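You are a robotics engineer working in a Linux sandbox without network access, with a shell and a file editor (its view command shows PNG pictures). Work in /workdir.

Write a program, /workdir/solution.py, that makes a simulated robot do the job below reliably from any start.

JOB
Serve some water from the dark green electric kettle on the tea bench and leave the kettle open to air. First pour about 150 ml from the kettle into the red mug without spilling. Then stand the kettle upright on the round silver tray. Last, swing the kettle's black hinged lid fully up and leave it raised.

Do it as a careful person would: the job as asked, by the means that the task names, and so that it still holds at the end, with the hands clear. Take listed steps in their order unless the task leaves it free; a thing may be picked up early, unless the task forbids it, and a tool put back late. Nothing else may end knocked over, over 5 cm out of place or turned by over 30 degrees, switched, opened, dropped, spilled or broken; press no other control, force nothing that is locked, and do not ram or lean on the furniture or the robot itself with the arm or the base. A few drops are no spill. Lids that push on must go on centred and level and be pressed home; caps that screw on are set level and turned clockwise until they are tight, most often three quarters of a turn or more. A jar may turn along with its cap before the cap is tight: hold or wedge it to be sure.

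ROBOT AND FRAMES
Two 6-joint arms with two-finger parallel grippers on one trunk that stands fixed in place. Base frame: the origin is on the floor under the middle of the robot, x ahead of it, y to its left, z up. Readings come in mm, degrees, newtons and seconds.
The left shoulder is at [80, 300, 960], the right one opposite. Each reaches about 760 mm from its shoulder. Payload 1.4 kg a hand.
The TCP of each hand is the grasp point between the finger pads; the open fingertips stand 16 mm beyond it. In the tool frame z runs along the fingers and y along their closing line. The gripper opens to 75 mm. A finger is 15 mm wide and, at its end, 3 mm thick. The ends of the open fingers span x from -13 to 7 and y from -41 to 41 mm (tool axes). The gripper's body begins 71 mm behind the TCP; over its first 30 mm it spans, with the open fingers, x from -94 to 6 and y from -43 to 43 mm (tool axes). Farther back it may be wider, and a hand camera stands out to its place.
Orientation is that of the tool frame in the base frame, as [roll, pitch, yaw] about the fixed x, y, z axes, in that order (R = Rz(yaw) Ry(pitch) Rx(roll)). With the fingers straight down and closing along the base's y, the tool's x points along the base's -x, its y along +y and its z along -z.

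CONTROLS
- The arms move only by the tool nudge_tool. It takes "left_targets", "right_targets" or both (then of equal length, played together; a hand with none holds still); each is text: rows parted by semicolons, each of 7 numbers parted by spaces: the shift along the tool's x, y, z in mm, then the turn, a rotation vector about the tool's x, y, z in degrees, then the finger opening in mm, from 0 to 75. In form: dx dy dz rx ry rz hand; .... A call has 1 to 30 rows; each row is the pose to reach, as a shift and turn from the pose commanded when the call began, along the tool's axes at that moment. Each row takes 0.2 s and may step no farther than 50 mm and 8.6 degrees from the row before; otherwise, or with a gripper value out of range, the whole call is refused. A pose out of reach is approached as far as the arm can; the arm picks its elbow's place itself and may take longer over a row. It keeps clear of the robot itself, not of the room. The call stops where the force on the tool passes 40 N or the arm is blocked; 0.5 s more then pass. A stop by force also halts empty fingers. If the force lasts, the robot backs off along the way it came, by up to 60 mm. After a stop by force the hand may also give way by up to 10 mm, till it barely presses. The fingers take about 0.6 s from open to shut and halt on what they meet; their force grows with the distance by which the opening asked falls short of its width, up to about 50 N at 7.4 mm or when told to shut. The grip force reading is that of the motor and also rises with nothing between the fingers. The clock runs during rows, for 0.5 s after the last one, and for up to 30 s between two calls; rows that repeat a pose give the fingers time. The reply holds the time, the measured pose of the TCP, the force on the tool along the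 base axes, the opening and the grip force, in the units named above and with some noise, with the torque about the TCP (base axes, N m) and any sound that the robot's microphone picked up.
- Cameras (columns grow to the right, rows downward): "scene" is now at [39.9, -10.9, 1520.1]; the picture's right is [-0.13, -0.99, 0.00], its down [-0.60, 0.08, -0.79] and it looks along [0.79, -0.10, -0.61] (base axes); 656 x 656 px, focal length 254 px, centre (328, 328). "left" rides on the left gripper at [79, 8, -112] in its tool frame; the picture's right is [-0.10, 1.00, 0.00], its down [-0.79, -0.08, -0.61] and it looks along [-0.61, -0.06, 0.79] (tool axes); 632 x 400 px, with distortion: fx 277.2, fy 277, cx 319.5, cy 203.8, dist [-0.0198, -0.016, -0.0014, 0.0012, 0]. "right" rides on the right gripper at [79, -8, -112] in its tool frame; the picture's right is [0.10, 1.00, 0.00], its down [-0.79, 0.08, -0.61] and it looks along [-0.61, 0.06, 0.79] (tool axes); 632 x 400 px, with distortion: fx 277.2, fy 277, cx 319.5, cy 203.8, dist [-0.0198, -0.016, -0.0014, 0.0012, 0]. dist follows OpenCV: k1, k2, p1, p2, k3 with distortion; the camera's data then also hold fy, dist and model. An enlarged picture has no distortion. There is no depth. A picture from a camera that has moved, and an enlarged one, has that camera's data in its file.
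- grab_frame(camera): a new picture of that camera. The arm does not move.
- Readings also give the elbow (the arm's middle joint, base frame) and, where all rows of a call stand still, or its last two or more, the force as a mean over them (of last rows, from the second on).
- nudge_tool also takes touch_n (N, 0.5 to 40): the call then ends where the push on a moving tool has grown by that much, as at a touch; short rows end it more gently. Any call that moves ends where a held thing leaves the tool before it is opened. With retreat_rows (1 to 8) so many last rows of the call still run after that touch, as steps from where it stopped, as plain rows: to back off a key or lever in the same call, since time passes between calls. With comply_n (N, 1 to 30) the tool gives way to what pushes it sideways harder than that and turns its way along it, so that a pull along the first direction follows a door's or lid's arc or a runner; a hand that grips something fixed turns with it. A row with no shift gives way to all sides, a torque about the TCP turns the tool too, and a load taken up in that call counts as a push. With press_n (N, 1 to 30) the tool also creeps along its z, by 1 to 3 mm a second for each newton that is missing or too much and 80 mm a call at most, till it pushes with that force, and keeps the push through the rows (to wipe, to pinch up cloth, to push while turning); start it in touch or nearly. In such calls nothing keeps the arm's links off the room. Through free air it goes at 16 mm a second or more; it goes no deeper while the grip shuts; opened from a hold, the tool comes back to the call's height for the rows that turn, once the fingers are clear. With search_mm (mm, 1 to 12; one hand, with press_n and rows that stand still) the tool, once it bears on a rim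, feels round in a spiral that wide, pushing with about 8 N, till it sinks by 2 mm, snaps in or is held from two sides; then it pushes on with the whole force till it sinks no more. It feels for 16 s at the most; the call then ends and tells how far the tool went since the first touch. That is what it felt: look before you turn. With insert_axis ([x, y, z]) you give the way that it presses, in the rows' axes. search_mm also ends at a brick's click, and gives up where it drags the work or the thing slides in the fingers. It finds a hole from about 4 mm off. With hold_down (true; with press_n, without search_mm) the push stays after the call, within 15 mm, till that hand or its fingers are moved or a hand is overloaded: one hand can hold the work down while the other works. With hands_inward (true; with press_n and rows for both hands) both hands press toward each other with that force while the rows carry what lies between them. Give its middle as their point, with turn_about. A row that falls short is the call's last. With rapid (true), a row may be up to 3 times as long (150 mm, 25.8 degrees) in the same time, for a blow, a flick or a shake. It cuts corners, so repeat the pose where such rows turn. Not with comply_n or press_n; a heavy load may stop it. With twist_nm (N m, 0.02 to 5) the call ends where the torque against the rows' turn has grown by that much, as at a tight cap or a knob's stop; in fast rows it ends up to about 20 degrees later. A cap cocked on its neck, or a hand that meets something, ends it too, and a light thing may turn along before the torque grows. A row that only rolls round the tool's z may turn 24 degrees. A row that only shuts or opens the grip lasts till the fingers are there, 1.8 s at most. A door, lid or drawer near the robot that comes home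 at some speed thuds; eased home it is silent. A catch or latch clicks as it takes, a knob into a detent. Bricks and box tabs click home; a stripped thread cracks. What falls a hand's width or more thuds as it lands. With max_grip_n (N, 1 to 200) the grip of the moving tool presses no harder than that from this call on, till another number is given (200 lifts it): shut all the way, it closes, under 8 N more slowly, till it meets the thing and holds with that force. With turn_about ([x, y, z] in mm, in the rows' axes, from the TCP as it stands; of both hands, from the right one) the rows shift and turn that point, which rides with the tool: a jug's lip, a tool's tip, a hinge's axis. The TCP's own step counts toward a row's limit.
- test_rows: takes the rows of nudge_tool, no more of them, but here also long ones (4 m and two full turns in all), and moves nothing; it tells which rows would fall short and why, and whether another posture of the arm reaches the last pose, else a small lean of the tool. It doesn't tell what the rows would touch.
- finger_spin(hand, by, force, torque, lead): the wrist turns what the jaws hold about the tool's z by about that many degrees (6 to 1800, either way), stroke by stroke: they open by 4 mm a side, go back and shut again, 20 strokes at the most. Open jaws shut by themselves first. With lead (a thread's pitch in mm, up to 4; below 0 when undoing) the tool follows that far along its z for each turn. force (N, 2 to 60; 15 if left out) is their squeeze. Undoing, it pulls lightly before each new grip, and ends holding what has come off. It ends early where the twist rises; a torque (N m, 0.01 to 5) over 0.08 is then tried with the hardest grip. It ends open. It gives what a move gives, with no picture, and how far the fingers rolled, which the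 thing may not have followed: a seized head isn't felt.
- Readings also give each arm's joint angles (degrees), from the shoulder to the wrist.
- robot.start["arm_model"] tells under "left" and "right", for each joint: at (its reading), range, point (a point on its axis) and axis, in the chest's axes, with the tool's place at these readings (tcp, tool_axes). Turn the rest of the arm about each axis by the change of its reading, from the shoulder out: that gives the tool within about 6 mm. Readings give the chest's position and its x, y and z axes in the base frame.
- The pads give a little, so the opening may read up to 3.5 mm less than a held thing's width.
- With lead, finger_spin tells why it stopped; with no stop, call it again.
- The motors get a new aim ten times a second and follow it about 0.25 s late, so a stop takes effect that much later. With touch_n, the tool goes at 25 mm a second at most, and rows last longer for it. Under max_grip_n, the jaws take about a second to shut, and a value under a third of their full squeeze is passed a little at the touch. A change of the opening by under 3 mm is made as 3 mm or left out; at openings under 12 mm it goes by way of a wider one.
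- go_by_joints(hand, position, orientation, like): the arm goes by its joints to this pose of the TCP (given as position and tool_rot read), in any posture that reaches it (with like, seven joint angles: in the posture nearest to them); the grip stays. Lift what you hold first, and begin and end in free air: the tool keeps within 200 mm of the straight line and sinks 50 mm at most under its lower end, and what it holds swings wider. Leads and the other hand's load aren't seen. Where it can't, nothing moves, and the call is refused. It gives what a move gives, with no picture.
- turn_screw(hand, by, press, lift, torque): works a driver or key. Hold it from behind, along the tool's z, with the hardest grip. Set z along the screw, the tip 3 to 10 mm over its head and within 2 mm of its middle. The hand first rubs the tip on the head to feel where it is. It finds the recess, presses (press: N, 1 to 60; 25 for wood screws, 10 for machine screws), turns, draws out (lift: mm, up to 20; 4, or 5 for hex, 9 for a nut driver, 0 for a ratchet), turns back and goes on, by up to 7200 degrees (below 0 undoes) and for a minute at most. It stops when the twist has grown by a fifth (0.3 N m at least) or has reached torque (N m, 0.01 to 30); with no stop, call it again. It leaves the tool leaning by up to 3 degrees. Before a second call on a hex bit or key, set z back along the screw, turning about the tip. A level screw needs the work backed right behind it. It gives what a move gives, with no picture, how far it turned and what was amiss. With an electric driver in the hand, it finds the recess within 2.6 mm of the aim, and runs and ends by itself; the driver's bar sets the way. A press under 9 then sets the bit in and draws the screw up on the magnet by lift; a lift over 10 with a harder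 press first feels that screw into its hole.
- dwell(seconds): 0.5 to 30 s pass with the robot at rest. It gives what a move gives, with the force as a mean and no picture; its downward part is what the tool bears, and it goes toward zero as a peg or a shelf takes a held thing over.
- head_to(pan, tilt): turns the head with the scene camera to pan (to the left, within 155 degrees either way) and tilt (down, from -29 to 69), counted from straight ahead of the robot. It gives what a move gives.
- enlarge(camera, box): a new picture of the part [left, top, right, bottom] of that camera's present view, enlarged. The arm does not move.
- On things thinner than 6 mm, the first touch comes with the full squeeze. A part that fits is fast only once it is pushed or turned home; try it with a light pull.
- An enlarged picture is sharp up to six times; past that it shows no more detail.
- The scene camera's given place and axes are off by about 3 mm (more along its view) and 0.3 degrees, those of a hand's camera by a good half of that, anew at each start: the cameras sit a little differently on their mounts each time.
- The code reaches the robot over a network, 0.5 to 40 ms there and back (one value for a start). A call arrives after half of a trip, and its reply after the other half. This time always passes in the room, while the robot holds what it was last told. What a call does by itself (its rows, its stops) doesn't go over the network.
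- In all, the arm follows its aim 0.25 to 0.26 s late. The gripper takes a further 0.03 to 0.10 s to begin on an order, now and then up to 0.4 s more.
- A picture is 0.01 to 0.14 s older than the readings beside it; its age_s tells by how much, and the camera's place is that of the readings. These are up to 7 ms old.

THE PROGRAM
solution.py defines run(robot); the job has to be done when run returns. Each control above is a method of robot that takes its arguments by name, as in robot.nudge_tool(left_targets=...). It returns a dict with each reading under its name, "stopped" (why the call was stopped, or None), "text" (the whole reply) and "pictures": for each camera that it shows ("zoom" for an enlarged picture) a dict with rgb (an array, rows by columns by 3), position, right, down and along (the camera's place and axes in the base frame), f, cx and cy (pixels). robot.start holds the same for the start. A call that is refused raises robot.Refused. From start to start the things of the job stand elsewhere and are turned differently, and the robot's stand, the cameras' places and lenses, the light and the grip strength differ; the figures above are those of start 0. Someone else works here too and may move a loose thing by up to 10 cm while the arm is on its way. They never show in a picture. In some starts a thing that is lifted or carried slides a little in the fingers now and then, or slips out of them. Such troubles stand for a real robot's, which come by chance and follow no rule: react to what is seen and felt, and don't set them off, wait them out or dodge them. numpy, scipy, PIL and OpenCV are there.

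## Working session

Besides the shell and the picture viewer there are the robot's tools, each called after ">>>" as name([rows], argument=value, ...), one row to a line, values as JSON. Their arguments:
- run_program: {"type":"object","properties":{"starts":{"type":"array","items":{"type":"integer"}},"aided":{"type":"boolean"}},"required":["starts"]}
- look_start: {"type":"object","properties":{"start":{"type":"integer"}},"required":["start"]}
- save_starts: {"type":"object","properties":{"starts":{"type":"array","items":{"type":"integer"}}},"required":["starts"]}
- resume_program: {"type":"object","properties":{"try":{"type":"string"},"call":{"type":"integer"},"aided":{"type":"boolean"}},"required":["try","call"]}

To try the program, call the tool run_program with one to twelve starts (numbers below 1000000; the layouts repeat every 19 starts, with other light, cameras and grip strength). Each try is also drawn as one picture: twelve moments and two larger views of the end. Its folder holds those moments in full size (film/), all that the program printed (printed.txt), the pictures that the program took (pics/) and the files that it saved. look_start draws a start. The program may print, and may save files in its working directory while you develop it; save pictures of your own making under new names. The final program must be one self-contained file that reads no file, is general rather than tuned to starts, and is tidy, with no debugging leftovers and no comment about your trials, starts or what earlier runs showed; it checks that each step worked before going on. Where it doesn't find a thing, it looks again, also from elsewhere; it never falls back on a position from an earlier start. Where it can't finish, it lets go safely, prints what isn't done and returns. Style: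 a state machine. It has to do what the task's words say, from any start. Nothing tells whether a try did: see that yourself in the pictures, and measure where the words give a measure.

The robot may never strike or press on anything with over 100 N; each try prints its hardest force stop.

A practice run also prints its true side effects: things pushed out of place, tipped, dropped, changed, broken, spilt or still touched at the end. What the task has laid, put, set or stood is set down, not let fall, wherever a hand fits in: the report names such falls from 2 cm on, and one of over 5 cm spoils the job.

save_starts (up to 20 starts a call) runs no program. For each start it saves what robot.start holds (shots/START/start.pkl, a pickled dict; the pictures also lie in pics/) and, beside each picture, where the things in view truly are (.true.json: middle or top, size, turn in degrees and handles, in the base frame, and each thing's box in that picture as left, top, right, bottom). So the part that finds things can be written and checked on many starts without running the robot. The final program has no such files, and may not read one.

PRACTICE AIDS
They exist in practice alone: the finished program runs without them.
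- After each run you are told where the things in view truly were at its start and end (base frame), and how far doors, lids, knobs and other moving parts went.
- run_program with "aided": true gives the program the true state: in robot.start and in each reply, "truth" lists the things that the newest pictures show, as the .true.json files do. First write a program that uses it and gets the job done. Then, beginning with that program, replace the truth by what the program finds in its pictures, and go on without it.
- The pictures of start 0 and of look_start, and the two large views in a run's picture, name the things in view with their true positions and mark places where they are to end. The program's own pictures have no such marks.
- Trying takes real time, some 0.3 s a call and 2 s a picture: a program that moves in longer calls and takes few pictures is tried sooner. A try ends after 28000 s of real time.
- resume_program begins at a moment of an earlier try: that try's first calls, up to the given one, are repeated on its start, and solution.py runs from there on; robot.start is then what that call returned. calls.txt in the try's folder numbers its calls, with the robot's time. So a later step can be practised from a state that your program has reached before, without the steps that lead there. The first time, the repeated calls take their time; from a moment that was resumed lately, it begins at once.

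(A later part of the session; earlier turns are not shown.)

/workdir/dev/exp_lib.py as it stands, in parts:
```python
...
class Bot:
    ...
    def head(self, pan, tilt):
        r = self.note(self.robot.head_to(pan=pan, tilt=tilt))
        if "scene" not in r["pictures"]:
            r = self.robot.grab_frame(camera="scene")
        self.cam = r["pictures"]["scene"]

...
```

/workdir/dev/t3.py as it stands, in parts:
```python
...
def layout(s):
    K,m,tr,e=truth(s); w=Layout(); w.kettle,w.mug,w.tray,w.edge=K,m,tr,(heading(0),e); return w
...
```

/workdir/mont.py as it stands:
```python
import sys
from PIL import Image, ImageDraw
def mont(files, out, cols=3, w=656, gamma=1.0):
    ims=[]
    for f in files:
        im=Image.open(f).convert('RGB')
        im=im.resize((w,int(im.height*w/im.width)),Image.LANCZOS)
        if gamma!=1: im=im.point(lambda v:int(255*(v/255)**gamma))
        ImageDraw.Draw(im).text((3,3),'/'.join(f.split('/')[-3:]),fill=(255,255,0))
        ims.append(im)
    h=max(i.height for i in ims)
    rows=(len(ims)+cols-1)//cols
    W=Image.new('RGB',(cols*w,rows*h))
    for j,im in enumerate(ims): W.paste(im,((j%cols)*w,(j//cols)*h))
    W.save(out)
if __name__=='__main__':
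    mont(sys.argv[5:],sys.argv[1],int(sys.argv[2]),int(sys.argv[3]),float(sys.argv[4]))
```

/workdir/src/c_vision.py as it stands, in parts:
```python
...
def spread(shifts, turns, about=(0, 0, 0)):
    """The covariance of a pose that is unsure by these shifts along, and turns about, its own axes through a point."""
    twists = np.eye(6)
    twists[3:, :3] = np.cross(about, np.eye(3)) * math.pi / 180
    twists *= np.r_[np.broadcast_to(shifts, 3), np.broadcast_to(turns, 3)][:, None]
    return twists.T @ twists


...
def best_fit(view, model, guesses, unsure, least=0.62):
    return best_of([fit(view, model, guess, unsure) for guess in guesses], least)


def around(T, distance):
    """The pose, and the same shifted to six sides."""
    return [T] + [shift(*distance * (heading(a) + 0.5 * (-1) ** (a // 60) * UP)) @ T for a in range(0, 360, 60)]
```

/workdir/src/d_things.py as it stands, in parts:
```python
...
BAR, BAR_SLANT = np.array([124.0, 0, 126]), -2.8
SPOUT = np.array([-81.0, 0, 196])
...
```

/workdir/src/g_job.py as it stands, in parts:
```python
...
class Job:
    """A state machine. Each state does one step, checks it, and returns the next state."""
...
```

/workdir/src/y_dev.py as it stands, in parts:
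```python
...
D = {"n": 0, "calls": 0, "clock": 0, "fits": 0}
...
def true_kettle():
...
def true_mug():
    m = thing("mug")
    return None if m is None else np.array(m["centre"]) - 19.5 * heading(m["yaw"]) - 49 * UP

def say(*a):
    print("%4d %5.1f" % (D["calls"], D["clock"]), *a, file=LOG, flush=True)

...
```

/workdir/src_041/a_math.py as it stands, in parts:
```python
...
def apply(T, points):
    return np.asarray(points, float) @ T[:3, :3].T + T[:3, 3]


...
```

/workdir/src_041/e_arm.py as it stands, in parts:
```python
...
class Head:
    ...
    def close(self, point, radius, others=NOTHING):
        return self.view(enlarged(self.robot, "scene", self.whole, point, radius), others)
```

```bash
cd /workdir; sed -i "s#'src/#'#" /tmp/e.py; python3 /tmp/e.py; ./build.sh src/y_dev.py; ./sm 042; ./lg 042_start114 "==|FAIL|WATER|fit mug_in.*FAIL" 150 | head -90
```

```text
042_start114 L0 turn take carr aim pour reco carr aim pour plac unla swin | pours 81 tilt 90.9 -23..9 -7..24 113..158 | tugs 1 | minfit 0.60@151 mug_in |  404 684.1 end trueK [ 524.1 -155.4 924. ] yaw -130 lean 0.1 lid 81.9
042_start118 L4 turn turn turn take carr aim pour plac unla swin | pours 21 tilt 92.0 -18..-14 0..5 123..150 | tugs 2 | minfit 0.74@231 line_up |  254 419.6 end trueK [548.8 -59.4 924.2] yaw -123 lean 0.2 lid 81.9
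042_start120 L6 take carr aim pour plac unla swin | pours 19 tilt 91.6 -16..-12 1..4 123..147 | tugs 2 | minfit 0.74@167 line_up |  190 309.1 end trueK [498.6 -17. 923.8] yaw -110 lean 0.2 lid 81.9
042_start121 L7 turn take carr aim pour plac unla swin | pours 20 tilt 94.2 -19..-11 2..6 124..146 | tugs 1 | minfit 0.76@153 line_up |  206 340.1 end trueK [638.6 -57.1 924.1] yaw -125 lean 0.0 lid 81.8
042_start122 L8 turn turn take carr aim pour plac unla swin | pours 21 tilt 91.7 -17..-9 0..5 121..150 | tugs 1 | minfit 0.71@185 line_up |  234 381.6 end trueK [ 487.6 -102. 923.9] yaw -116 lean 0.1 lid 82.0
042_start124 L10 turn take carr aim pour plac unla swin | pours 35 tilt 92.3 -20..-12 7..22 123..152 | tugs 1 | minfit 0.72@13 line_up |  251 426.9 end trueK [ 596.7 -101.7 924.2] yaw -123 lean 0.3 lid 82.0
 0 0.0 == prepare trueK [593.1 153.8 920. ] yaw -174 lean 0.1 lid -0.0
 2 7.5 == survey trueK [593.1 153.8 920. ] yaw -174 lean 0.1 lid -0.0
 7 8.6 == turn trueK [593.1 153.8 920. ] yaw -174 lean 0.1 lid -0.0
 25 46.1 == survey trueK [518.9 65.5 919.8] yaw -100 lean 0.2 lid -0.0
 30 47.1 == take trueK [518.9 65.5 919.8] yaw -100 lean 0.2 lid -0.0
 47 76.6 == carry trueK [532.9 -80.4 1043.5] yaw -126 lean 14.9 lid -0.0
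 51 83.8 == aim trueK [369.2 -429.9 1094.3] yaw -152 lean 51.1 lid -0.0
 59 94.6 == pour trueK [369.3 -430. 1093.7] yaw -152 lean 50.9 lid None
 61 96.5 WATER tilt 52.0 [0. 58.5] lean 50.8 spout [-33.3 6.5 175.5] err [-0.9 -0.2 1.5]
 63 99.1 WATER tilt 52.0 [0. 58.5] lean 50.7 spout [-33.4 6.4 178.7] err [-3.3 -2.8 -2.5]
 65 102.8 WATER tilt 60.0 [0. 58.5] lean 57.8 spout [-20.3 9.1 164.9] err [-6.7 -4.6 2.1]
 67 105.3 WATER tilt 60.0 [0. 58.5] lean 57.5 spout [-16.5 6.8 163. ] err [-6.2 -3. 9. ]
 70 111.1 WATER tilt 62.0 [0. 58.5] lean 59.7 spout [-16.5 7.1 148.4] err [-6.9 -4. 7.1]
 73 116.6 WATER tilt 64.0 [0. 58.5] lean 62.3 spout [-17.5 5.6 135.7] err [-7.1 -3.5 4.7]
 76 122.1 WATER tilt 66.0 [0. 58.5] lean 64.0 spout [-16.2 9.6 133.7] err [-8.1 -2.2 2.7]
 79 127.5 WATER tilt 68.0 [0. 58.5] lean 65.4 spout [-14.3 9.5 134.1] err [-7.6 -3.6 4.8]
 82 133.0 WATER tilt 70.0 [0. 54.6] lean 67.8 spout [-15.9 8.4 125.4] err [-7.2 -2.8 3.3]
 85 138.3 WATER tilt 70.0 [0. 58.5] lean 67.8 spout [-13.9 13.4 131.6] err [-3.5 -2.4 0. ]
 88 143.7 WATER tilt 72.0 [0. 58.5] lean 69.6 spout [-16.4 12.1 133.6] err [-6.4 -1.7 5.5]
 91 149.1 WATER tilt 72.0 [0. 58.5] lean 70.1 spout [-15.3 10.4 127.5] err [-5.9 0.4 8. ]
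 94 154.7 WATER tilt 72.0 [0. 58.5] lean 69.6 spout [-14.6 0.8 124.7] err [-5.6 -0.3 10.5]
 97 160.3 WATER tilt 72.0 [0. 58.5] lean 70.1 spout [-15.3 3.2 121.6] err [-0.6 -3.6 0.9]
 100 165.6 WATER tilt 72.0 [0. 62.4] lean 70.5 spout [-17. 11. 125.1] err [0.5 -3.2 -3.4]
 103 171.1 WATER tilt 74.0 [0. 58.5] lean 72.0 spout [-21. 12.9 137.8] err [-4.8 -3.6 4.6]
 106 176.7 WATER tilt 74.0 [0. 54.6] lean 71.9 spout [-15.9 11.2 132.9] err [-6.1 -2. 9.1]
 109 182.0 WATER tilt 74.0 [0. 54.6] lean 71.9 spout [-13.9 7.1 125.9] err [-5.7 -0.6 10.4]
 112 187.4 WATER tilt 74.0 [0. 58.5] lean 72.4 spout [-15.8 8. 121.8] err [-2. -2.1 2.1]
 115 192.6 WATER tilt 76.0 [0. 58.5] lean 73.9 spout [-19.5 7.7 126.9] err [-7.1 -1.7 5.1]
 118 198.1 WATER tilt 78.0 [0. 58.5] lean 75.4 spout [-15.2 3.9 122.8] err [-7.8 -1.5 5.1]
 121 203.3 WATER tilt 80.0 [0. 58.5] lean 77.4 spout [-15.7 2.2 119.7] err [-6.3 -1.5 4.4]
 124 208.5 WATER tilt 82.0 [0. 54.6] lean 80.0 spout [-19.1 2.5 120.2] err [-6.5 -1.7 5.3]
 127 213.8 WATER tilt 82.0 [0. 58.5] lean 80.1 spout [-17.6 4.7 121.4] err [-2.4 -2.7 -1. ]
 130 218.4 WATER tilt 82.0 [0. 58.5] lean 80.6 spout [-18.7 7.7 122.4] err [0.3 -3.3 -4.5]
 133 223.9 WATER tilt 84.0 [0. 58.5] lean 82.2 spout [-23.1 11.6 137.2] err [-3.7 -3.1 5.5]
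 136 229.3 WATER tilt 86.0 [0. 58.5] lean 84.0 spout [-19.1 14.2 134.6] err [-5.8 -3.4 5.8]
 139 234.6 WATER tilt 88.0 [67.6 67.6] lean 85.9 spout [-19.4 11.6 129.9] err [-6.4 -3.3 7.2]
 142 240.2 WATER tilt 88.0 [76.6 76.6] lean 85.9 spout [-16.8 15.5 138.1] err [-7.3 -4. 7.8]
 145 245.8 WATER tilt 88.0 [87.8 87.8] lean 86.2 spout [-6.8 24.7 144.8] err [-7.4 -2.8 6.3]
 148 251.6 WATER tilt 88.0 [90.6 90.6] lean 85.8 spout [9.8 23.5 151.8] err [-7.2 -3.2 6.6]
 151 257.2 == recover trueK [409.6 -418.8 1126.6] yaw -86 lean 87.6 lid -0.0
 153 267.8 == carry trueK [374. -431. 1035.8] yaw -159 lean 50.7 lid -0.0
 157 270.9 == aim trueK [368. -431. 1093.6] yaw -159 lean 51.2 lid -0.0
 166 281.2 == pour trueK [368.6 -431.3 1093.8] yaw -159 lean 51.0 lid -0.0
 170 284.7 WATER tilt 52.0 [98.8 98.8] lean 51.7 spout [-31.5 -14.4 169.5] err [0.9 -0.2 -2.7]
 172 287.6 WATER tilt 52.0 [98.9 98.9] lean 51.3 spout [-31.7 -2.1 178.3] err [0.2 -2.5 -3.9]
 174 289.7 WATER tilt 52.0 [98.8 98.8] lean 51.4 spout [-28.5 6. 178.4] err [-0.1 -2.2 -4.2]
 176 293.2 WATER tilt 60.0 [98.7 98.7] lean 58.8 spout [-23.7 13.4 166.4] err [-7.1 -2.3 2.1]
 179 298.9 WATER tilt 61.8 [99.8 99.8] lean 60.2 spout [-16.9 12.9 158.6] err [-7.4 -1.3 3.4]
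 182 304.5 WATER tilt 61.8 [100.2 100.2] lean 60.3 spout [-14.8 12.9 154.8] err [-5.5 0.3 6.4]
 185 309.9 WATER tilt 63.6 [99.6 99.6] lean 61.1 spout [-13.2 9.5 149.1] err [-4.7 0.5 7.4]
 188 315.5 WATER tilt 63.6 [99.4 99.4] lean 62.1 spout [-17.8 4.4 138.9] err [-4.2 0.4 6.6]
 191 321.0 WATER tilt 65.4 [99.1 99.1] lean 64.1 spout [-19.8 3.2 134.3] err [-4.7 -1. 3.8]
 194 325.9 WATER tilt 65.4 [98.7 98.7] lean 64.1 spout [-19.1 6.2 135.3] err [-3.4 -2.8 -0.7]
 197 331.5 WATER tilt 67.2 [99.3 99.3] lean 65.7 spout [-18.9 8.8 137.3] err [-6.3 -2.7 3.3]
 200 336.9 WATER tilt 69.1 [99.3 99.3] lean 67.4 spout [-15.7 8.5 126.2] err [-5.7 -2.4 2.2]
 203 342.3 WATER tilt 70.9 [99.9 99.9] lean 69.3 spout [-16.7 7.7 127.3] err [-5.8 -2.1 2.7]
 206 347.7 WATER tilt 72.7 [99.3 99.3] lean 70.6 spout [-14.8 7.3 129. ] err [-5.2 -2.6 3.8]
 209 353.1 WATER tilt 74.5 [99.6 99.6] lean 73.0 spout [-18.3 6.6 122.6] err [-6.9 -1.2 3.3]
 212 358.7 WATER tilt 74.5 [100.1 100.1] lean 73.0 spout [-16.4 10.3 127.6] err [-2. -2. -0.8]
 215 363.6 WATER tilt 74.5 [99.6 99.6] lean 73.0 spout [-16.3 9.6 128.5] err [-3.6 0.8 3.9]
 218 368.9 WATER tilt 76.3 [99.3 99.3] lean 74.4 spout [-19.2 8.7 133.6] err [-5. -1.3 3.8]
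 221 374.6 WATER tilt 76.3 [99.5 99.5] lean 74.8 spout [-18.3 4. 127.3] err [-5.8 -0.7 10.8]
 224 380.0 WATER tilt 78.1 [99.3 99.3] lean 76.6 spout [-20.2 5.6 122.1] err [-6.8 -2.2 3.3]
 227 385.5 WATER tilt 79.9 [99.7 99.7] lean 78.1 spout [-19.5 7.2 128. ] err [-7.7 -3.7 3.9]
 230 391.2 WATER tilt 79.9 [98.9 98.9] lean 78.1 spout [-3.1 6.2 133.3] err [-5.4 -3.3 4.8]
 233 396.7 WATER tilt 79.9 [99.9 99.9] lean 78.9 spout [-11.1 9.8 123.3] err [1.3 -2. -2.2]
 236 402.0 WATER tilt 79.9 [100.2 100.2] lean 78.7 spout [-16.4 10.9 130.2] err [1.6 -1.1 0.4]
 239 407.6 WATER tilt 79.9 [99.5 99.5] lean 79.0 spout [-20. 8.2 124.6] err [-0.9 1.6 3.8]
 242 413.1 WATER tilt 81.7 [99.8 99.8] lean 79.7 spout [-22.6 7.3 128.9] err [-6.2 -1.2 3.6]
 245 418.7 WATER tilt 81.7 [99.6 99.6] lean 79.6 spout [-7.5 2.9 130.8] err [-5.6 -0.7 5.2]
 248 424.4 WATER tilt 81.7 [99.9 99.9] lean 81.3 spout [-10.7 10.8 127.5] err [2.1 -3.3 -5.6]
 251 429.1 WATER tilt 81.7 [99.9 99.9] lean 80.2 spout [-14.4 12.3 137.8] err [1. -1.3 0.9]
 254 434.6 WATER tilt 81.7 [99.4 99.4] lean 80.8 spout [-20.8 13.5 126.5] err [-0.3 0.2 -1.4]
 257 440.1 WATER tilt 83.5 [99.5 99.5] lean 81.3 spout [-22.2 10.9 137.2] err [-6.3 -1.2 4.3]
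 260 445.6 WATER tilt 85.3 [102.1 102.1] lean 83.5 spout [-21.5 10. 131.8] err [-6.2 -1.7 6.1]
 263 450.5 WATER tilt 87.0 [99.8 99.8] lean 85.7 spout [-22.4 7.5 124.4] err [-5.6 -1.4 4. ]
 266 456.0 WATER tilt 88.8 [99. 99.] lean 87.3 spout [-22.8 6.4 127.9] err [-5.5 -2.3 4.3]
 269 462.0 WATER tilt 88.8 [122.5 122.5] lean 87.8 spout [-11.7 -4.5 113. ] err [-6.9 -0.6 5.5]
 272 468.1 WATER tilt 88.8 [129.5 129.5] lean 88.2 spout [-10.2 2.3 121.1] err [-0.3 -2.9 -2.4]
 275 473.6 WATER tilt 88.8 [130.7 130.7] lean 88.2 spout [-9.1 7.8 122.5] err [3.8 -2.9 -7.9]
 278 479.2 WATER tilt 88.8 [125.9 125.9] lean 87.5 spout [-18.2 13.2 137.2] err [3.5 -1.9 -1.2]
 281 485.1 WATER tilt 88.8 [125.9 125.9] lean 86.6 spout [-12.8 22.9 156.2] err [-6.7 -3.9 6.1]
 284 491.0 WATER tilt 88.8 [125.8 125.8] lean 87.4 spout [-12.2 19.5 138.3] err [-6.7 0.5 9.7]
 287 496.7 WATER tilt 88.8 [123.1 123.1] lean 87.9 spout [-17.1 6.2 118.1] err [-2.5 0.4 3.1]
 290 502.0 WATER tilt 88.8 [123.3 123.3] lean 88.2 spout [-18.2 6.5 117.1] err [1.7 -0.9 -3.3]
 293 506.6 WATER tilt 88.8 [125.6 125.6] lean 87.6 spout [-23.3 6.3 125.3] err [1.3 -0.4 -0.9]
 296 512.5 WATER tilt 88.8 [122.5 122.5] lean 87.8 spout [-17.5 -7.2 117.8] err [-5.9 1.1 4.1]
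 299 518.1 WATER tilt 88.8 [125.9 125.9] lean 87.5 spout [-13.3 0.6 127.9] err [-2.9 -2.6 1.3]
 302 523.7 WATER tilt 88.8 [123.4 123.4] lean 87.0 spout [-5.5 14.1 144. ] err [-7.4 -3.9 5. ]
 305 529.0 WATER tilt 89.8 [137.9 137.9] lean 88.6 spout [-1. 17.2 141.1] err [-6. -4. 4.6]
```

```bash
cd /workdir; grep -E "fit (pour|mug_in)" runs/042_start114/log.txt | sed -E 's/ +/ /g' | cut -c1-150 | sed -n 20,75p; ls runs/042_start114/fit_1[3-5]*; python3 mont.py /tmp/m.png 3 500 1.0 runs/042_start114/fit_091.jpg runs/042_start114/fit_094.jpg runs/042_start114/fit_139.jpg runs/042_start114/fit_145.jpg runs/042_start114/fit_148.jpg runs/042_start114/fit_151.jpg
```

```text
 85 138.3 fit mug_in mug 80/100 ev78 [ 599.4 -355.8 922.9] moved 0/0.2 vs true [3.3 4.9 2.9]
 85 138.3 fit pour kettle 83/100 ev60 [ 378.2 -427.2 1039.2] moved 20/2.5 vs true [ -5.3 -3.8 -11. ] [-1.7 2. 0.2]
 88 143.7 fit mug_in mug 82/100 ev78 [ 599.7 -356.3 922.4] moved 1/0.1 vs true [3.6 4.5 2.4]
 88 143.7 fit pour kettle 80/100 ev60 [ 374.1 -424.4 1052.7] moved 7/0.8 vs true [-6.2 0.5 -6.5] [-2.2 1.5 0.2]
 91 149.1 fit mug_in mug 81/100 ev79 [ 599.3 -356.2 922.9] moved 1/0.0 vs true [3.2 4.6 2.9]
 91 149.1 fit pour kettle 77/100 ev54 [ 374.6 -421.2 1052.9] moved 7/0.3 vs true [-7.6 5. -1.8] [-1.9 1.6 -0.1]
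 94 154.7 fit mug_in mug 83/100 ev85 [ 599.2 -356.3 922.9] moved 0/0.1 vs true [3.1 4.4 2.9]
 94 154.7 fit pour kettle 76/100 ev56 [ 384.1 -439.6 1033.2] moved 21/1.1 vs true [ -1.4 -11.3 -17.3] [-2. 1.9 1.2]
 97 160.3 fit mug_in mug 86/100 ev86 [ 599.2 -356.1 923.1] moved 0/0.1 vs true [3.1 4.6 3.1]
 97 160.3 fit pour kettle 78/100 ev54 [ 384.6 -442.5 1028.2] moved 7/2.3 vs true [ -4.3 -11.4 -18.5] [0.1 3. 0.8]
 100 165.6 fit mug_in mug 83/100 ev80 [ 599.6 -356.5 922.2] moved 1/0.1 vs true [3.5 4.3 2.2]
 100 165.6 fit pour kettle 78/100 ev55 [ 380.1 -436.9 1034.9] moved 3/0.3 vs true [ -4.7 -9.8 -16.9] [-0. 2.9 0.8]
 103 171.1 fit mug_in mug 87/100 ev88 [ 599.4 -356.4 922.6] moved 0/0.1 vs true [3.3 4.3 2.6]
 103 171.1 fit pour kettle 78/100 ev55 [ 370.4 -427.6 1064.4] moved 16/2.4 vs true [-5.8 -1.1 -7.7] [-2.1 1.5 0.4]
 106 176.7 fit mug_in mug 79/100 ev75 [ 599.4 -356.2 923. ] moved 0/0.2 vs true [3.3 4.6 3. ]
 106 176.7 fit pour kettle 80/100 ev56 [ 375.3 -425.2 1061.4] moved 4/0.3 vs true [-6.9 1.7 -5.1] [-1.9 1.6 0.1]
 109 182.0 fit mug_in mug 78/100 ev76 [ 599.3 -355.9 923.3] moved 0/0.1 vs true [3.2 4.9 3.3]
 109 182.0 fit pour kettle 78/100 ev51 [ 383.7 -436.8 1043.2] moved 16/0.8 vs true [ -1.6 -10.4 -16.3] [-1.9 1.9 0.9]
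 112 187.4 fit mug_in mug 82/100 ev81 [ 599.4 -355.9 922.8] moved 0/0.2 vs true [3.3 4.9 2.8]
 112 187.4 fit pour kettle 76/100 ev50 [ 377. -426.1 1052.3] moved 15/0.8 vs true [-6.3 1.8 -5. ] [-1.8 1.7 0.3]
 115 192.6 fit mug_in mug 83/100 ev82 [ 599.5 -356. 922.6] moved 0/0.1 vs true [3.4 4.7 2.6]
 115 192.6 fit pour kettle 81/100 ev51 [ 373.7 -427.1 1063.8] moved 2/0.4 vs true [-7.2 2.7 -3.8] [-1.7 1.8 0.1]
 118 198.1 fit mug_in mug 84/100 ev88 [ 599.3 -355.8 923. ] moved 1/0.2 vs true [3.2 4.9 3. ]
 118 198.1 fit pour kettle 81/100 ev50 [ 380.2 -428.8 1065.4] moved 2/0.7 vs true [-7.9 3.2 -2.9] [-1.2 2.1 0. ]
 121 203.3 fit mug_in mug 85/100 ev85 [ 599.4 -355.8 923.1] moved 0/0.1 vs true [3.3 5. 3.1]
 121 203.3 fit pour kettle 79/100 ev45 [ 382.1 -431.5 1070.4] moved 1/0.6 vs true [-7.1 4.6 -2.1] [-0.6 1.8 -0.5]
 124 208.5 fit mug_in mug 83/100 ev87 [ 599.2 -355.5 923.5] moved 1/0.2 vs true [3. 5.2 3.5]
 124 208.5 fit pour kettle 75/100 ev48 [ 388.3 -447.5 1062.4] moved 25/3.2 vs true [ -5.1 -10.6 -15.9] [1.6 3.9 0.7]
 127 213.8 fit mug_in mug 82/100 ev85 [ 599.5 -355.9 922.7] moved 1/0.2 vs true [3.3 4.8 2.7]
 127 213.8 fit pour kettle 75/100 ev46 [ 389. -445.9 1063.9] moved 1/0.1 vs true [ -5.2 -11.4 -16.2] [1.6 3.9 1.1]
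 130 218.4 fit mug_in mug 79/100 ev80 [ 599.4 -355.8 922.8] moved 0/0.1 vs true [3.3 4.9 2.8]
 130 218.4 fit pour kettle 75/100 ev48 [ 388. -444.8 1066.9] moved 0/0.2 vs true [ -5.5 -11. -15.5] [1.7 4.1 0.9]
 133 223.9 fit mug_in mug 88/100 ev90 [ 599.4 -356. 922.9] moved 0/0.1 vs true [3.3 4.8 2.9]
 133 223.9 fit pour kettle 83/100 ev56 [ 381.3 -444.8 1088.2] moved 4/1.9 vs true [ -4.7 -12.9 -16.7] [0.1 3.1 0.8]
 136 229.3 fit mug_in mug 82/100 ev83 [ 599.3 -355.7 923. ] moved 0/0.0 vs true [3.1 5. 3. ]
 136 229.3 fit pour kettle 77/100 ev53 [ 388.3 -442.9 1090.5] moved 4/2.5 vs true [ -6.6 -11.3 -15. ] [2. 4.3 0.7]
 139 234.6 fit mug_in mug 83/100 ev87 [ 599.3 -355.5 922.9] moved 0/0.1 vs true [3.2 5.3 2.9]
 139 234.6 fit pour kettle 85/100 ev48 [ 387.4 -446. 1090. ] moved 5/3.5 vs true [ -3. -19.4 -22. ] [-0.6 2.5 1.7]
 142 240.2 fit mug_in mug 84/100 ev86 [ 599.4 -355.5 922.8] moved 0/0.0 vs true [3.3 5.2 2.8]
 142 240.2 fit pour kettle 80/100 ev49 [ 381.5 -438.3 1103.5] moved 11/6.7 vs true [ 1.4 -23.5 -25.8] [-6.1 -1.1 2.2]
 145 245.8 fit mug_in mug 85/100 ev83 [ 599.4 -355.3 923.3] moved 1/0.1 vs true [3.3 5.4 3.3]
 145 245.8 fit pour kettle 75/100 ev45 [ 377.1 -413.9 1128.7] moved 26/8.9 vs true [ 4.4 -19.5 -22.8] [-13.2 -6.5 3. ]
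 148 251.6 fit mug_in mug 84/100 ev84 [ 599.3 -355.1 923.1] moved 0/0.3 vs true [3.2 5.6 3.1]
 148 251.6 fit pour kettle 70/100 ev46 [ 399.9 -418. 1126.2] moved 14/7.6 vs true [ 0.7 -16.6 -18.8] [-6.9 -2.2 1.8]
 151 257.2 fit mug_in mug 60/100 ev42 FAIL [ 599.4 -355.2 923.4] moved 0/0.4 vs true [3.3 5.6 3.4]
 165 279.6 fit mug_in mug 94/100 ev106 [ 599.2 -357.9 920.3] moved 21/2.0 vs true [3.1 2.9 0.3]
 170 284.7 fit mug_in mug 83/100 ev84 [ 597. -359.1 922.4] moved 4/2.1 vs true [0.9 1.6 2.4]
 170 284.7 fit pour kettle 76/100 ev97 [ 371.4 -433.2 1015.6] moved 10/7.5 vs true [ -3.2 -9. -15.7] [-2. 1.5 0.6]
 172 287.6 fit mug_in mug 82/100 ev80 [ 596.9 -359.1 922.3] moved 0/0.1 vs true [0.8 1.7 2.3]
 172 287.6 fit pour kettle 80/100 ev99 [ 370.5 -428.2 1022.4] moved 3/1.7 vs true [ -5.9 -7.4 -15.7] [-0.4 2.4 0. ]
 174 289.7 fit mug_in mug 82/100 ev80 [ 597. -358.7 922.6] moved 0/0.0 vs true [0.8 2.1 2.6]
 174 289.7 fit pour kettle 78/100 ev102 [ 370.7 -421.2 1024.2] moved 3/1.7 vs true [ -3. -8.6 -15. ] [-1.9 1.4 0.5]
 176 293.2 fit mug_in mug 81/100 ev81 [ 597. -358.7 922.7] moved 0/0.1 vs true [0.9 2. 2.7]
 176 293.2 fit pour kettle 82/100 ev89 [ 369. -421.7 1037.7] moved 2/0.5 vs true [ -2.2 -9.8 -15.5] [-1.6 1.3 0.6]
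 179 298.9 fit mug_in mug 86/100 ev88 [ 597.2 -358. 922.9] moved 1/0.3 vs true [1.1 2.7 2.9]
 179 298.9 fit pour kettle 86/100 ev91 [ 375.5 -420.7 1035.3] moved 1/1.9 vs true [ -6.8 -6.9 -13.9] [-0.3 2.6 0.2]
runs/042_start114/fit_130.jpg
runs/042_start114/fit_133.jpg
runs/042_start114/fit_136.jpg
runs/042_start114/fit_139.jpg
runs/042_start114/fit_142.jpg
runs/042_start114/fit_145.jpg
runs/042_start114/fit_148.jpg
runs/042_start114/fit_151.jpg
runs/042_start114/fit_155.jpg
```

View /tmp/m.png

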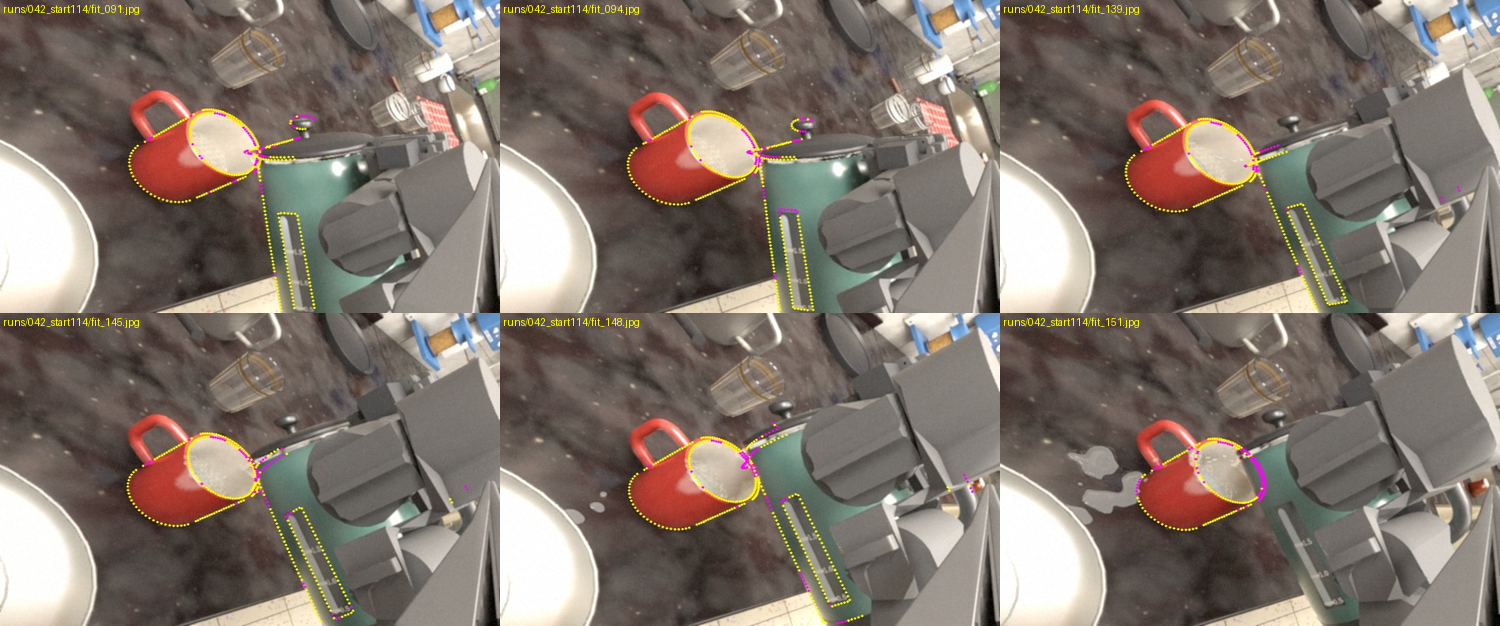

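```bash
cd /workdir; cat resume.sh; cat dev/vlib.py; cat > /tmp/extra.py <<'EOF'

_wi2 = water_in
def water_in(view, mug):
    r = _wi2(view, mug); j = D["job"]
    believed = j.right.pose @ j.held
    v = j.head.close(apply(believed, [-20, 0, 130]), 200)
    T = best_fit(v, kettle_model, around(believed, 15), spread(10, 4, BAR), 0.5)
    K = true_kettle()
    D["dump"][-1].update(who="headpour", believed=believed, lmug=j.layout.mug, tilt=j.tipping)
    if T is not None and K is not None:
        say("  HEAD spout err", apply(T, SPOUT) - j.layout.mug - (apply(K, SPOUT) - true_mug()), "kin err", apply(believed, SPOUT) - j.layout.mug - (apply(K, SPOUT) - true_mug()))
    return r
Job.place = lambda self: None
Job.recover = lambda self: None
EOF
./resume.sh 042_start114 pour /tmp/extra.py
```

```text
#!/bin/bash
# resume.sh RUN STATE[:n] [extra files]
cd /workdir; run=$1; st=$2; shift 2
./build.sh src/y_dev.py "$@"
python3 - $run $st <<'P'
import sys,pickle,base64
name,_,n=sys.argv[2].partition(':')
c=[c for c in pickle.load(open('runs/%s/ckpt.pkl'%sys.argv[1],'rb')) if pickle.loads(c)['state']==name][int(n or 0)]
open('solution.py','a').write('\nRESUME = "%s"\n'%base64.b64encode(c).decode())
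print('resume',sys.argv[1],'call',pickle.loads(c)['call'])
P
import pickle,sys,json,glob,os,time
for f in ('a_math','c_vision','d_things','e_arm','f_plan'):
    if os.path.exists('/workdir/src/%s.py'%f): exec(open('/workdir/src/%s.py'%f).read())
np.set_printoptions(precision=1,suppress=True,linewidth=200)
NONE=np.zeros((0,4))
def loadpic(f):
    c=json.load(open(f+'.json')); c['rgb']=cv2.imread(f+'.png')[:,:,::-1].copy()
    if 'dist' in c:
        Km=np.array([[c['f'],0,c['cx']],[0,c['fy'],c['cy']],[0,0,1]]); K2=Km.copy(); K2[1,1]=c['f']
        c['rgb']=cv2.undistort(c['rgb'],Km,np.array(c['dist'],float),None,K2)
    return c
def overlay(pic,view,items,S=1,gamma=0.7):
    im=cv2.resize((255*(pic['rgb']/255.)**gamma).astype(np.uint8)[:,:,::-1],None,fx=S,fy=S,interpolation=cv2.INTER_CUBIC)
    for model,T,*col in items:
        off=np.linspace(-3,3,25)
        rows,peaks=view.edges(model,T,off)
        ok=(peaks@np.exp(-0.5*(off/0.6)**2))>0.15
        for (u,v),o in zip((view.project(apply(T,rows[:,:3]))+.5)*S-.5,ok):
            cv2.circle(im,(int(round(u*4)),int(round(v*4))),4,col[0] if col else (0,255,255) if o else (255,0,255),-1,cv2.LINE_AA,2)
    return im
def sheet(ims,cols,w,out='/tmp/m.png'):
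    ims=[cv2.resize(i,(w,int(i.shape[0]*w/i.shape[1])),interpolation=cv2.INTER_AREA) for i in ims]
    rows=[ims[j:j+cols] for j in range(0,len(ims),cols)]
    hs=[max(i.shape[0] for i in r) for r in rows]
    W=np.zeros((sum(hs),cols*w,3),np.uint8)
    for j,r in enumerate(rows):
        for k,i in enumerate(r): W[sum(hs[:j]):sum(hs[:j])+i.shape[0],k*w:k*w+w]=i
    cv2.imwrite(out,W)
def diff(A,B):
    D=inv(A)@B
    return np.r_[D[:3,3],rotvec(D[:3,:3])]
def plot(curves,xr,yr,W=900,H=400,gx=10,gy=0.05):
    im=np.full((H,W,3),255,np.uint8)
    X=lambda x:int((x-xr[0])/(xr[1]-xr[0])*W); Y=lambda y:int(H-(y-yr[0])/(yr[1]-yr[0])*H)
    for x in np.arange(math.ceil(xr[0]/gx)*gx,xr[1],gx): cv2.line(im,(X(x),0),(X(x),H),(220,)*3); cv2.putText(im,'%g'%x,(X(x),H-4),0,.4,(0,0,0))
    for y in np.arange(math.ceil(yr[0]/gy)*gy,yr[1],gy): cv2.line(im,(0,Y(y)),(W,Y(y)),(220,)*3); cv2.putText(im,'%.2f'%y,(0,Y(y)),0,.4,(0,0,0))
    for i,(x,y) in enumerate(curves):
        col=cv2.cvtColor(np.uint8([[[int(150*i/max(1,len(curves)-1)),255,200]]]),cv2.COLOR_HSV2BGR)[0,0].tolist()
        cv2.polylines(im,[np.array([[X(a),Y(b)] for a,b in zip(x,y)],np.int32)],False,col,1,cv2.LINE_AA)
    return im
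def dumpview(e):
    v=View(dict(rgb=cv2.imdecode(e['png'],1),right=e['frame'][:3,0],down=e['frame'][:3,1],along=e['frame'][:3,2],position=e['frame'][:3,3],f=e['f'],cx=e['centre'][0],cy=e['centre'][1]),e['balls'])
    v.rgb=cv2.imdecode(e['png'],1); return v
def dumps(pat):
    for f in sorted(glob.glob('/workdir/runs/'+pat+'/dump.pkl')): yield f.split('/')[-2],pickle.load(open(f,'rb'))
def residuals(v,model,T,reach=5):
    off=np.linspace(-reach,reach,int(reach*8)+1); rows,peaks=v.edges(model,T,off)
    w=peaks*np.exp(-0.5*(off/3)**2); i=w.argmax(1); ok=peaks[np.arange(len(i)),i]>0.2
    return rows,np.where(ok,off[i],np.nan)
def dumped(run,pred=lambda d:True):
    out=[]
    for d in pickle.load(open('/workdir/runs/%s/dump.pkl'%run,'rb')):
        if not pred(d): continue
        F=d['frame']; pic=dict(rgb=cv2.imdecode(d['png'],1),right=F[:3,0],down=F[:3,1],along=F[:3,2],position=F[:3,3],f=d['f'],cx=d['centre'][0],cy=d['centre'][1])
        out.append((d,pic,View(pic,d['balls'])))
    return out
def agreement(view, model, T):
    offsets = np.linspace(-4, 4, 17)
    rows, peaks = view.edges(model, T, offsets)
    return (peaks @ np.exp(-0.5 * (offsets / 1.5) ** 2)).sum() / max(len(rows), 30)
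resume 042_start114 call 59
```

>>> resume_program(try="042_start114", call=59, aided=true)

```text
start 114: the program ran to its end; ended at 412 s after 207 calls; force stops 0; side effects: kettle tipped; kettle is still touched; picture: runs/043_start114/film.png
truly, at the start (base frame, mm): kettle middle [564.0, 151.0, 1018.0], turned -174.0 degrees; mug middle [613.0, -351.0, 969.0], turned 30.0 degrees; serving tray top [531.0, -153.0, 922.0], turned 94.0 degrees; kettle lid middle [592.0, 153.0, 1119.0], turned to -0.0 degrees (shut 0.0, open 82.0); kettle switch middle [531.0, 245.0, 942.0], turned to -0.0 degrees (shut 0.0, open 14.0); serving tray middle [531.0, -153.0, 930.0], turned 94.0 degrees; tokens drawer middle [628.0, -430.0, 764.0], slid to 0.0 (shut 0.0, open 336.0); spoons drawer middle [628.0, 21.0, 764.0], slid to 0.0 (shut 0.0, open 336.0)
truly, at the end (base frame, mm): kettle middle [444.0, -402.0, 1131.0], turned -156.0 degrees; mug middle [613.0, -351.0, 969.0], turned 30.0 degrees; serving tray top [531.0, -153.0, 922.0], turned 94.0 degrees; kettle lid middle [536.0, -376.0, 1173.0], turned to -0.0 degrees (shut 0.0, open 82.0); kettle switch middle [343.0, -332.0, 1110.0], turned to -0.0 degrees (shut 0.0, open 14.0); serving tray middle [531.0, -153.0, 930.0], turned 94.0 degrees; tea glass middle [760.0, -480.0, 966.0], turned 150.0 degrees
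truly, parts that move: kettle lid turns from 0 (shut) to 82 (open) degrees: -0 at the start, -0 to -0 on the way, -0 at the end; kettle switch turns from 0 (shut) to 14 (open) degrees: -0 at the start, -0 to -0 on the way, -0 at the end; tokens drawer slides from 0 (shut) to 336 (open) mm: 0 at the start, 0 to 0 on the way, 0 at the end; spoons drawer slides from 0 (shut) to 336 (open) mm: 0 at the start, 0 to 0 on the way, 0 at the end
Not done: standing the kettle on the tray
Not done: raising the lid
```

```bash
cd /workdir; grep -E "HEAD|WATER" runs/043_start114/log.txt | sed -E 's/ +/ /g; s/err \[[^]]*\]$/&/' | cut -c1-120 | awk 'NR%2==1{a=$0} NR%2==0{print substr(a,1,85) " | " $0}' | sed -E 's/\| +[0-9]+ [0-9.]+ HEAD/|/' | head -50; ls runs/043_start114/fit_* | head -8; F=$(ls runs/043_start114/fit_*.jpg); python3 mont.py /tmp/m.png 3 500 1.0 $(echo "$F" | sed -n '2p;16p;30p;44p;58p;59p')
```

```text
 61 96.5 WATER tilt 52.0 [ 0. 62.4] lean 50.7 spout [-33.2 6.7 176.7] err [-0.5 0.4 1 | spout err [ 8.9 -7.1 -6.7] kin err [ 4.1 -2.4 -6. ]
 64 101.0 WATER tilt 60.0 [ 0. 58.5] lean 57.9 spout [-24.5 3. 162.6] err [-6.5 -2.9  | spout err [ 6.4 -3.5 -3.5] kin err [ 3.5 -3. -6.4]
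 67 104.2 WATER tilt 60.0 [ 0. 58.5] lean 57.8 spout [-18.9 6.2 160.4] err [-6.3 -3.2 | spout err [ 6.1 -4.2 -3.2] kin err [ 3.3 -3.3 -6.2]
 71 110.6 WATER tilt 62.0 [ 0. 58.5] lean 60.0 spout [-16.5 4.8 143.4] err [-6.6 -3.5 | spout err [ 5.9 -3.4 -2.6] kin err [ 3.2 -2.7 -5.9]
 75 116.8 WATER tilt 64.0 [ 0. 58.5] lean 61.8 spout [-14.5 3.4 137.1] err [-6.1 -2.6 | spout err [ 6.5 -4.7 -4.8] kin err [ 2.6 -3.7 -6.4]
 79 123.0 WATER tilt 64.0 [ 0. 62.4] lean 62.0 spout [-13. 6.6 138.9] err [-2.1 -3.3  | spout err [ 6.4 -5.3 -5.1] kin err [ 2.6 -4. -6. ]
 83 129.1 WATER tilt 66.0 [ 0. 58.5] lean 63.3 spout [-17. 6.6 138. ] err [-6. -1.3 6 | spout err [ 6. -4.8 -4. ] kin err [ 2.6 -5.4 -6.6]
 87 135.3 WATER tilt 66.0 [ 0. 58.5] lean 63.6 spout [-15.6 2.6 134. ] err [-6.2 -0.9 | spout err [ 5.7 -4.6 -3.5] kin err [ 1.8 -7.5 -6.7]
 91 141.4 WATER tilt 68.0 [ 0. 58.5] lean 65.9 spout [-16.5 1.3 119.8] err [-6.6 -0.8 | spout err [ 6.6 -4. -2.9] kin err [ 1.3 -7. -6.5]
 95 147.8 WATER tilt 68.0 [ 0. 58.5] lean 66.2 spout [-17.4 1.2 122.6] err [-4.4 -2.9 | spout err [ 6.4 -4.1 -2.9] kin err [ 1.7 -4.4 -6.2]
 99 154.1 WATER tilt 70.0 [ 0. 58.5] lean 67.7 spout [-17.9 5. 130.5] err [-7.6 -3.4  | spout err [ 5.5 -5.1 -3.5] kin err [ 1.9 -5.3 -6.3]
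 103 160.2 WATER tilt 70.0 [ 0. 58.5] lean 67.6 spout [-13.4 3.5 125.5] err [-5.9 -2. | spout err [ 5.7 -5.6 -4.4] kin err [ 1.6 -6.4 -6.5]
 107 166.3 WATER tilt 70.0 [ 0. 58.5] lean 68.0 spout [-12.7 7.5 123. ] err [-0.2 -3. | spout err [ 6.2 -5.4 -4.8] kin err [ 1.6 -4.8 -5.6]
 111 173.1 WATER tilt 70.0 [ 0. 58.5] lean 69.0 spout [-19.5 22.1 132. ] err [ 0.3 -3 | spout err [ 6.3 -5.5 -4.4] kin err [ 2.6 -4.4 -5.8]
 115 179.0 WATER tilt 70.0 [ 0. 58.5] lean 68.1 spout [-17.5 20.1 146.3] err [-4. -0. | spout err [ 6.9 -2.5 -1. ] kin err [ 2.4 -6.7 -6. ]
 119 185.8 WATER tilt 70.0 [ 0. 58.5] lean 67.4 spout [-14.9 4.5 133.4] err [-5. -1.  | spout err [ 6.7 -4.1 -1.5] kin err [ 1.9 -6.7 -5.1]
 123 191.9 WATER tilt 72.0 [ 0. 58.5] lean 70.3 spout [-19.2 5.2 118.5] err [-5.4 -2. | spout err [ 5.8 -5. -3.4] kin err [ 1.5 -6. -5.8]
 127 198.0 WATER tilt 72.0 [ 0. 58.5] lean 70.1 spout [-17.4 5.7 125.5] err [-4.8 -4. | spout err [ 6.3 -6. -4.9] kin err [ 1.6 -5.1 -6.1]
 131 203.4 WATER tilt 72.0 [ 0. 58.5] lean 70.3 spout [-16.8 5.2 123.9] err [-6.2 -2. | spout err [ 6.4 -5.6 -4.8] kin err [ 1.9 -6.4 -5.9]
 135 209.4 WATER tilt 72.0 [ 0. 58.5] lean 70.3 spout [-15.4 7.9 125.7] err [-3.1 -3. | spout err [ 6.4 -5.5 -4.7] kin err [ 2.2 -3.7 -4.9]
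 139 215.3 WATER tilt 74.0 [ 0. 58.5] lean 71.7 spout [-17.5 6.4 131.8] err [-6.4 -2. | spout err [ 5.7 -5.2 -4.7] kin err [ 1.8 -5.9 -6.3]
 143 221.6 WATER tilt 76.0 [ 0. 62.4] lean 73.8 spout [-18.1 11.4 131.4] err [-6.9 -4 | spout err [ 5.7 -5.2 -4.5] kin err [ 2. -5.4 -5.4]
 147 227.7 WATER tilt 76.0 [ 0. 58.5] lean 73.7 spout [-14.3 9.2 128.9] err [-5.9 -1. | spout err [ 5.5 -5.9 -5.7] kin err [ 2.1 -6.5 -5.3]
 151 233.8 WATER tilt 78.0 [ 0. 58.5] lean 76.1 spout [-18.7 10.5 126.4] err [-6.5 -3 | spout err [ 6. -5.3 -3. ] kin err [ 2.2 -6.1 -4.7]
 155 239.7 WATER tilt 78.0 [ 0. 62.4] lean 75.7 spout [-12.8 7. 125.4] err [-6. -0.6  | spout err [ 5.9 -5.1 -3.6] kin err [ 1.1 -8.8 -5.3]
 159 245.2 WATER tilt 78.0 [ 0. 58.5] lean 75.1 spout [-13.6 0.7 124.5] err [-4.7 -0. | spout err [ 5.2 -5. -4.7] kin err [ 0.9 -8.3 -5.3]
 163 251.3 WATER tilt 78.0 [ 0. 62.4] lean 76.6 spout [-17.6 4.3 116.3] err [ 1. -3.7 | spout err [ 6. -5.1 -3. ] kin err [ 1.3 -5.8 -4.7]
 167 257.4 WATER tilt 78.0 [ 0. 58.5] lean 77.4 spout [-20.8 12.1 119.8] err [ 1.8 -3 | spout err [ 4.9 -4.9 -4.5] kin err [ 1.5 -5.2 -4.8]
 171 262.7 WATER tilt 78.0 [ 0. 58.5] lean 75.9 spout [-17. 11.1 134.9] err [-3.7 0.1 | spout err [ 5.4 -4.8 -3.4] kin err [ 1.2 -8.1 -6.1]
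 175 268.7 WATER tilt 80.0 [ 0. 58.5] lean 78.2 spout [-20.7 9.6 132.4] err [-6.3 -1. | spout err [ 6.3 -5.2 -3.5] kin err [ 1.8 -7.3 -4.2]
 179 274.7 WATER tilt 82.0 [ 0. 58.5] lean 80.1 spout [-21. 8.7 129.2] err [-6.4 -3.2 | spout err [ 5.9 -4.7 -3.5] kin err [ 1.7 -6.2 -4.1]
 183 280.6 WATER tilt 84.0 [ 0. 58.5] lean 82.1 spout [-22.5 9.4 128.9] err [-8.3 -5. | spout err [ 5.6 -4.8 -2.7] kin err [ 1.9 -6.5 -4.3]
 187 287.2 WATER tilt 86.0 [ 0. 58.5] lean 84.1 spout [-18.1 9.6 130.1] err [-6.4 -3. | spout err [ 6. -5.8 -3.9] kin err [ 1.8 -6.7 -4.7]
 191 293.2 WATER tilt 86.0 [ 0. 58.5] lean 84.0 spout [-15.4 16.5 139.5] err [-7.3 -4 | spout err [ -1.9 -10.4 -10. ] kin err [ 2.2 -7.5 -4.5]
 195 299.6 WATER tilt 86.0 [ 0. 58.5] lean 84.8 spout [-13.6 13.8 147.3] err [-5.7 -3 | spout err [ 7.3 -2.7 -1.6] kin err [-2.7 6.2 -2.5]
 199 306.1 WATER tilt 86.0 [67.3 67.3] lean 84.8 spout [-10.7 12.9 127.8] err [-1.9 0 | spout err [ 0.4 -12.3 -9.9] kin err [-3.6 3.2 -2.3]
 203 312.3 WATER tilt 86.0 [75.4 75.4] lean 85.4 spout [-17.3 8.5 120.1] err [ 2.2 0. | spout err [-0.6 -9.6 -5.4] kin err [-3.8 4.4 -2.3]
 207 318.6 WATER tilt 86.0 [75.9 75.9] lean 85.4 spout [-19.3 9.4 124.4] err [ 3.4 -1 | spout err [ 4.8 -6.5 -2. ] kin err [-3.2 5.7 -2.1]
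 211 324.8 WATER tilt 88.0 [95.7 95.7] lean 86.8 spout [-26.4 10.5 139.6] err [-3.6 - | spout err [ 6.1 -4.3 -0.9] kin err [-2.9 6.4 -2.1]
 215 331.0 WATER tilt 88.0 [106.3 106.3] lean 87.0 spout [-20. 9.1 132. ] err [-5.1 - | spout err [ 3.3 -6.5 -5.1] kin err [-3. 5.1 -1.8]
 219 337.5 WATER tilt 88.0 [110.8 110.8] lean 87.0 spout [ -8.7 0.1 121. ] err [-6.9  | spout err [-2.8 -8.1 -0.5] kin err [-3.1 3. -2.2]
 223 343.7 WATER tilt 88.0 [115.1 115.1] lean 87.1 spout [ -7.8 1.4 121.1] err [ 0.4  | spout err [ 4.8 -5. -2. ] kin err [-3. 6. -1.3]
 227 350.2 WATER tilt 88.0 [122.8 122.8] lean 87.6 spout [-12.8 13.9 131.1] err [ 3.3 | spout err [ 6. -3.6 0.7] kin err [-3. 5.6 -1.5]
 231 355.5 WATER tilt 89.0 [134.3 134.3] lean 88.8 spout [-17.8 14.2 132.8] err [-0.2 | spout err [ 3.8 -4.9 -0.4] kin err [-2.6 5.5 -1.8]
 235 360.9 WATER tilt 89.5 [131.1 131.1] lean 87.4 spout [-14.9 13.9 145.4] err [-7.3 | spout err [ 2.7 -5.4 -2.1] kin err [-2.7 4.6 -2.4]
 239 367.1 WATER tilt 89.5 [130.5 130.5] lean 87.5 spout [-13.5 13. 142.1] err [-7.9  | spout err [ 1.2 -8.1 -5.1] kin err [-2.8 5.2 -2.4]
 243 373.3 WATER tilt 89.5 [141.8 141.8] lean 88.1 spout [ -4.3 23.3 141.3] err [-5.8 | spout err [ 2.9 -5.3 -1.9] kin err [-2.8 5. -3. ]
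 247 379.4 WATER tilt 89.5 [134.4 134.4] lean 87.8 spout [ -1.3 23.5 149.9] err [-6.6 | spout err [ 2.5 -5.5 -2.2] kin err [-3.2 5.3 -2.3]
 251 384.7 WATER tilt 89.5 [134.7 134.7] lean 88.2 spout [ 2.4 22.6 143.8] err [-5.7  | spout err [ 1. -7.2 -3.6] kin err [-2.7 4.5 -2.5]
 255 389.9 WATER tilt 90.1 [134.1 134.1] lean 88.0 spout [ 3.9 21. 145.7] err [-7.8 - | spout err [ -1.7 -9.4 -10.9] kin err [-3. 2.2 -1.5]
runs/043_start114/fit_061.jpg
runs/043_start114/fit_062.jpg
runs/043_start114/fit_064.jpg
runs/043_start114/fit_065.jpg
runs/043_start114/fit_067.jpg
runs/043_start114/fit_068.jpg
runs/043_start114/fit_071.jpg
runs/043_start114/fit_072.jpg
```

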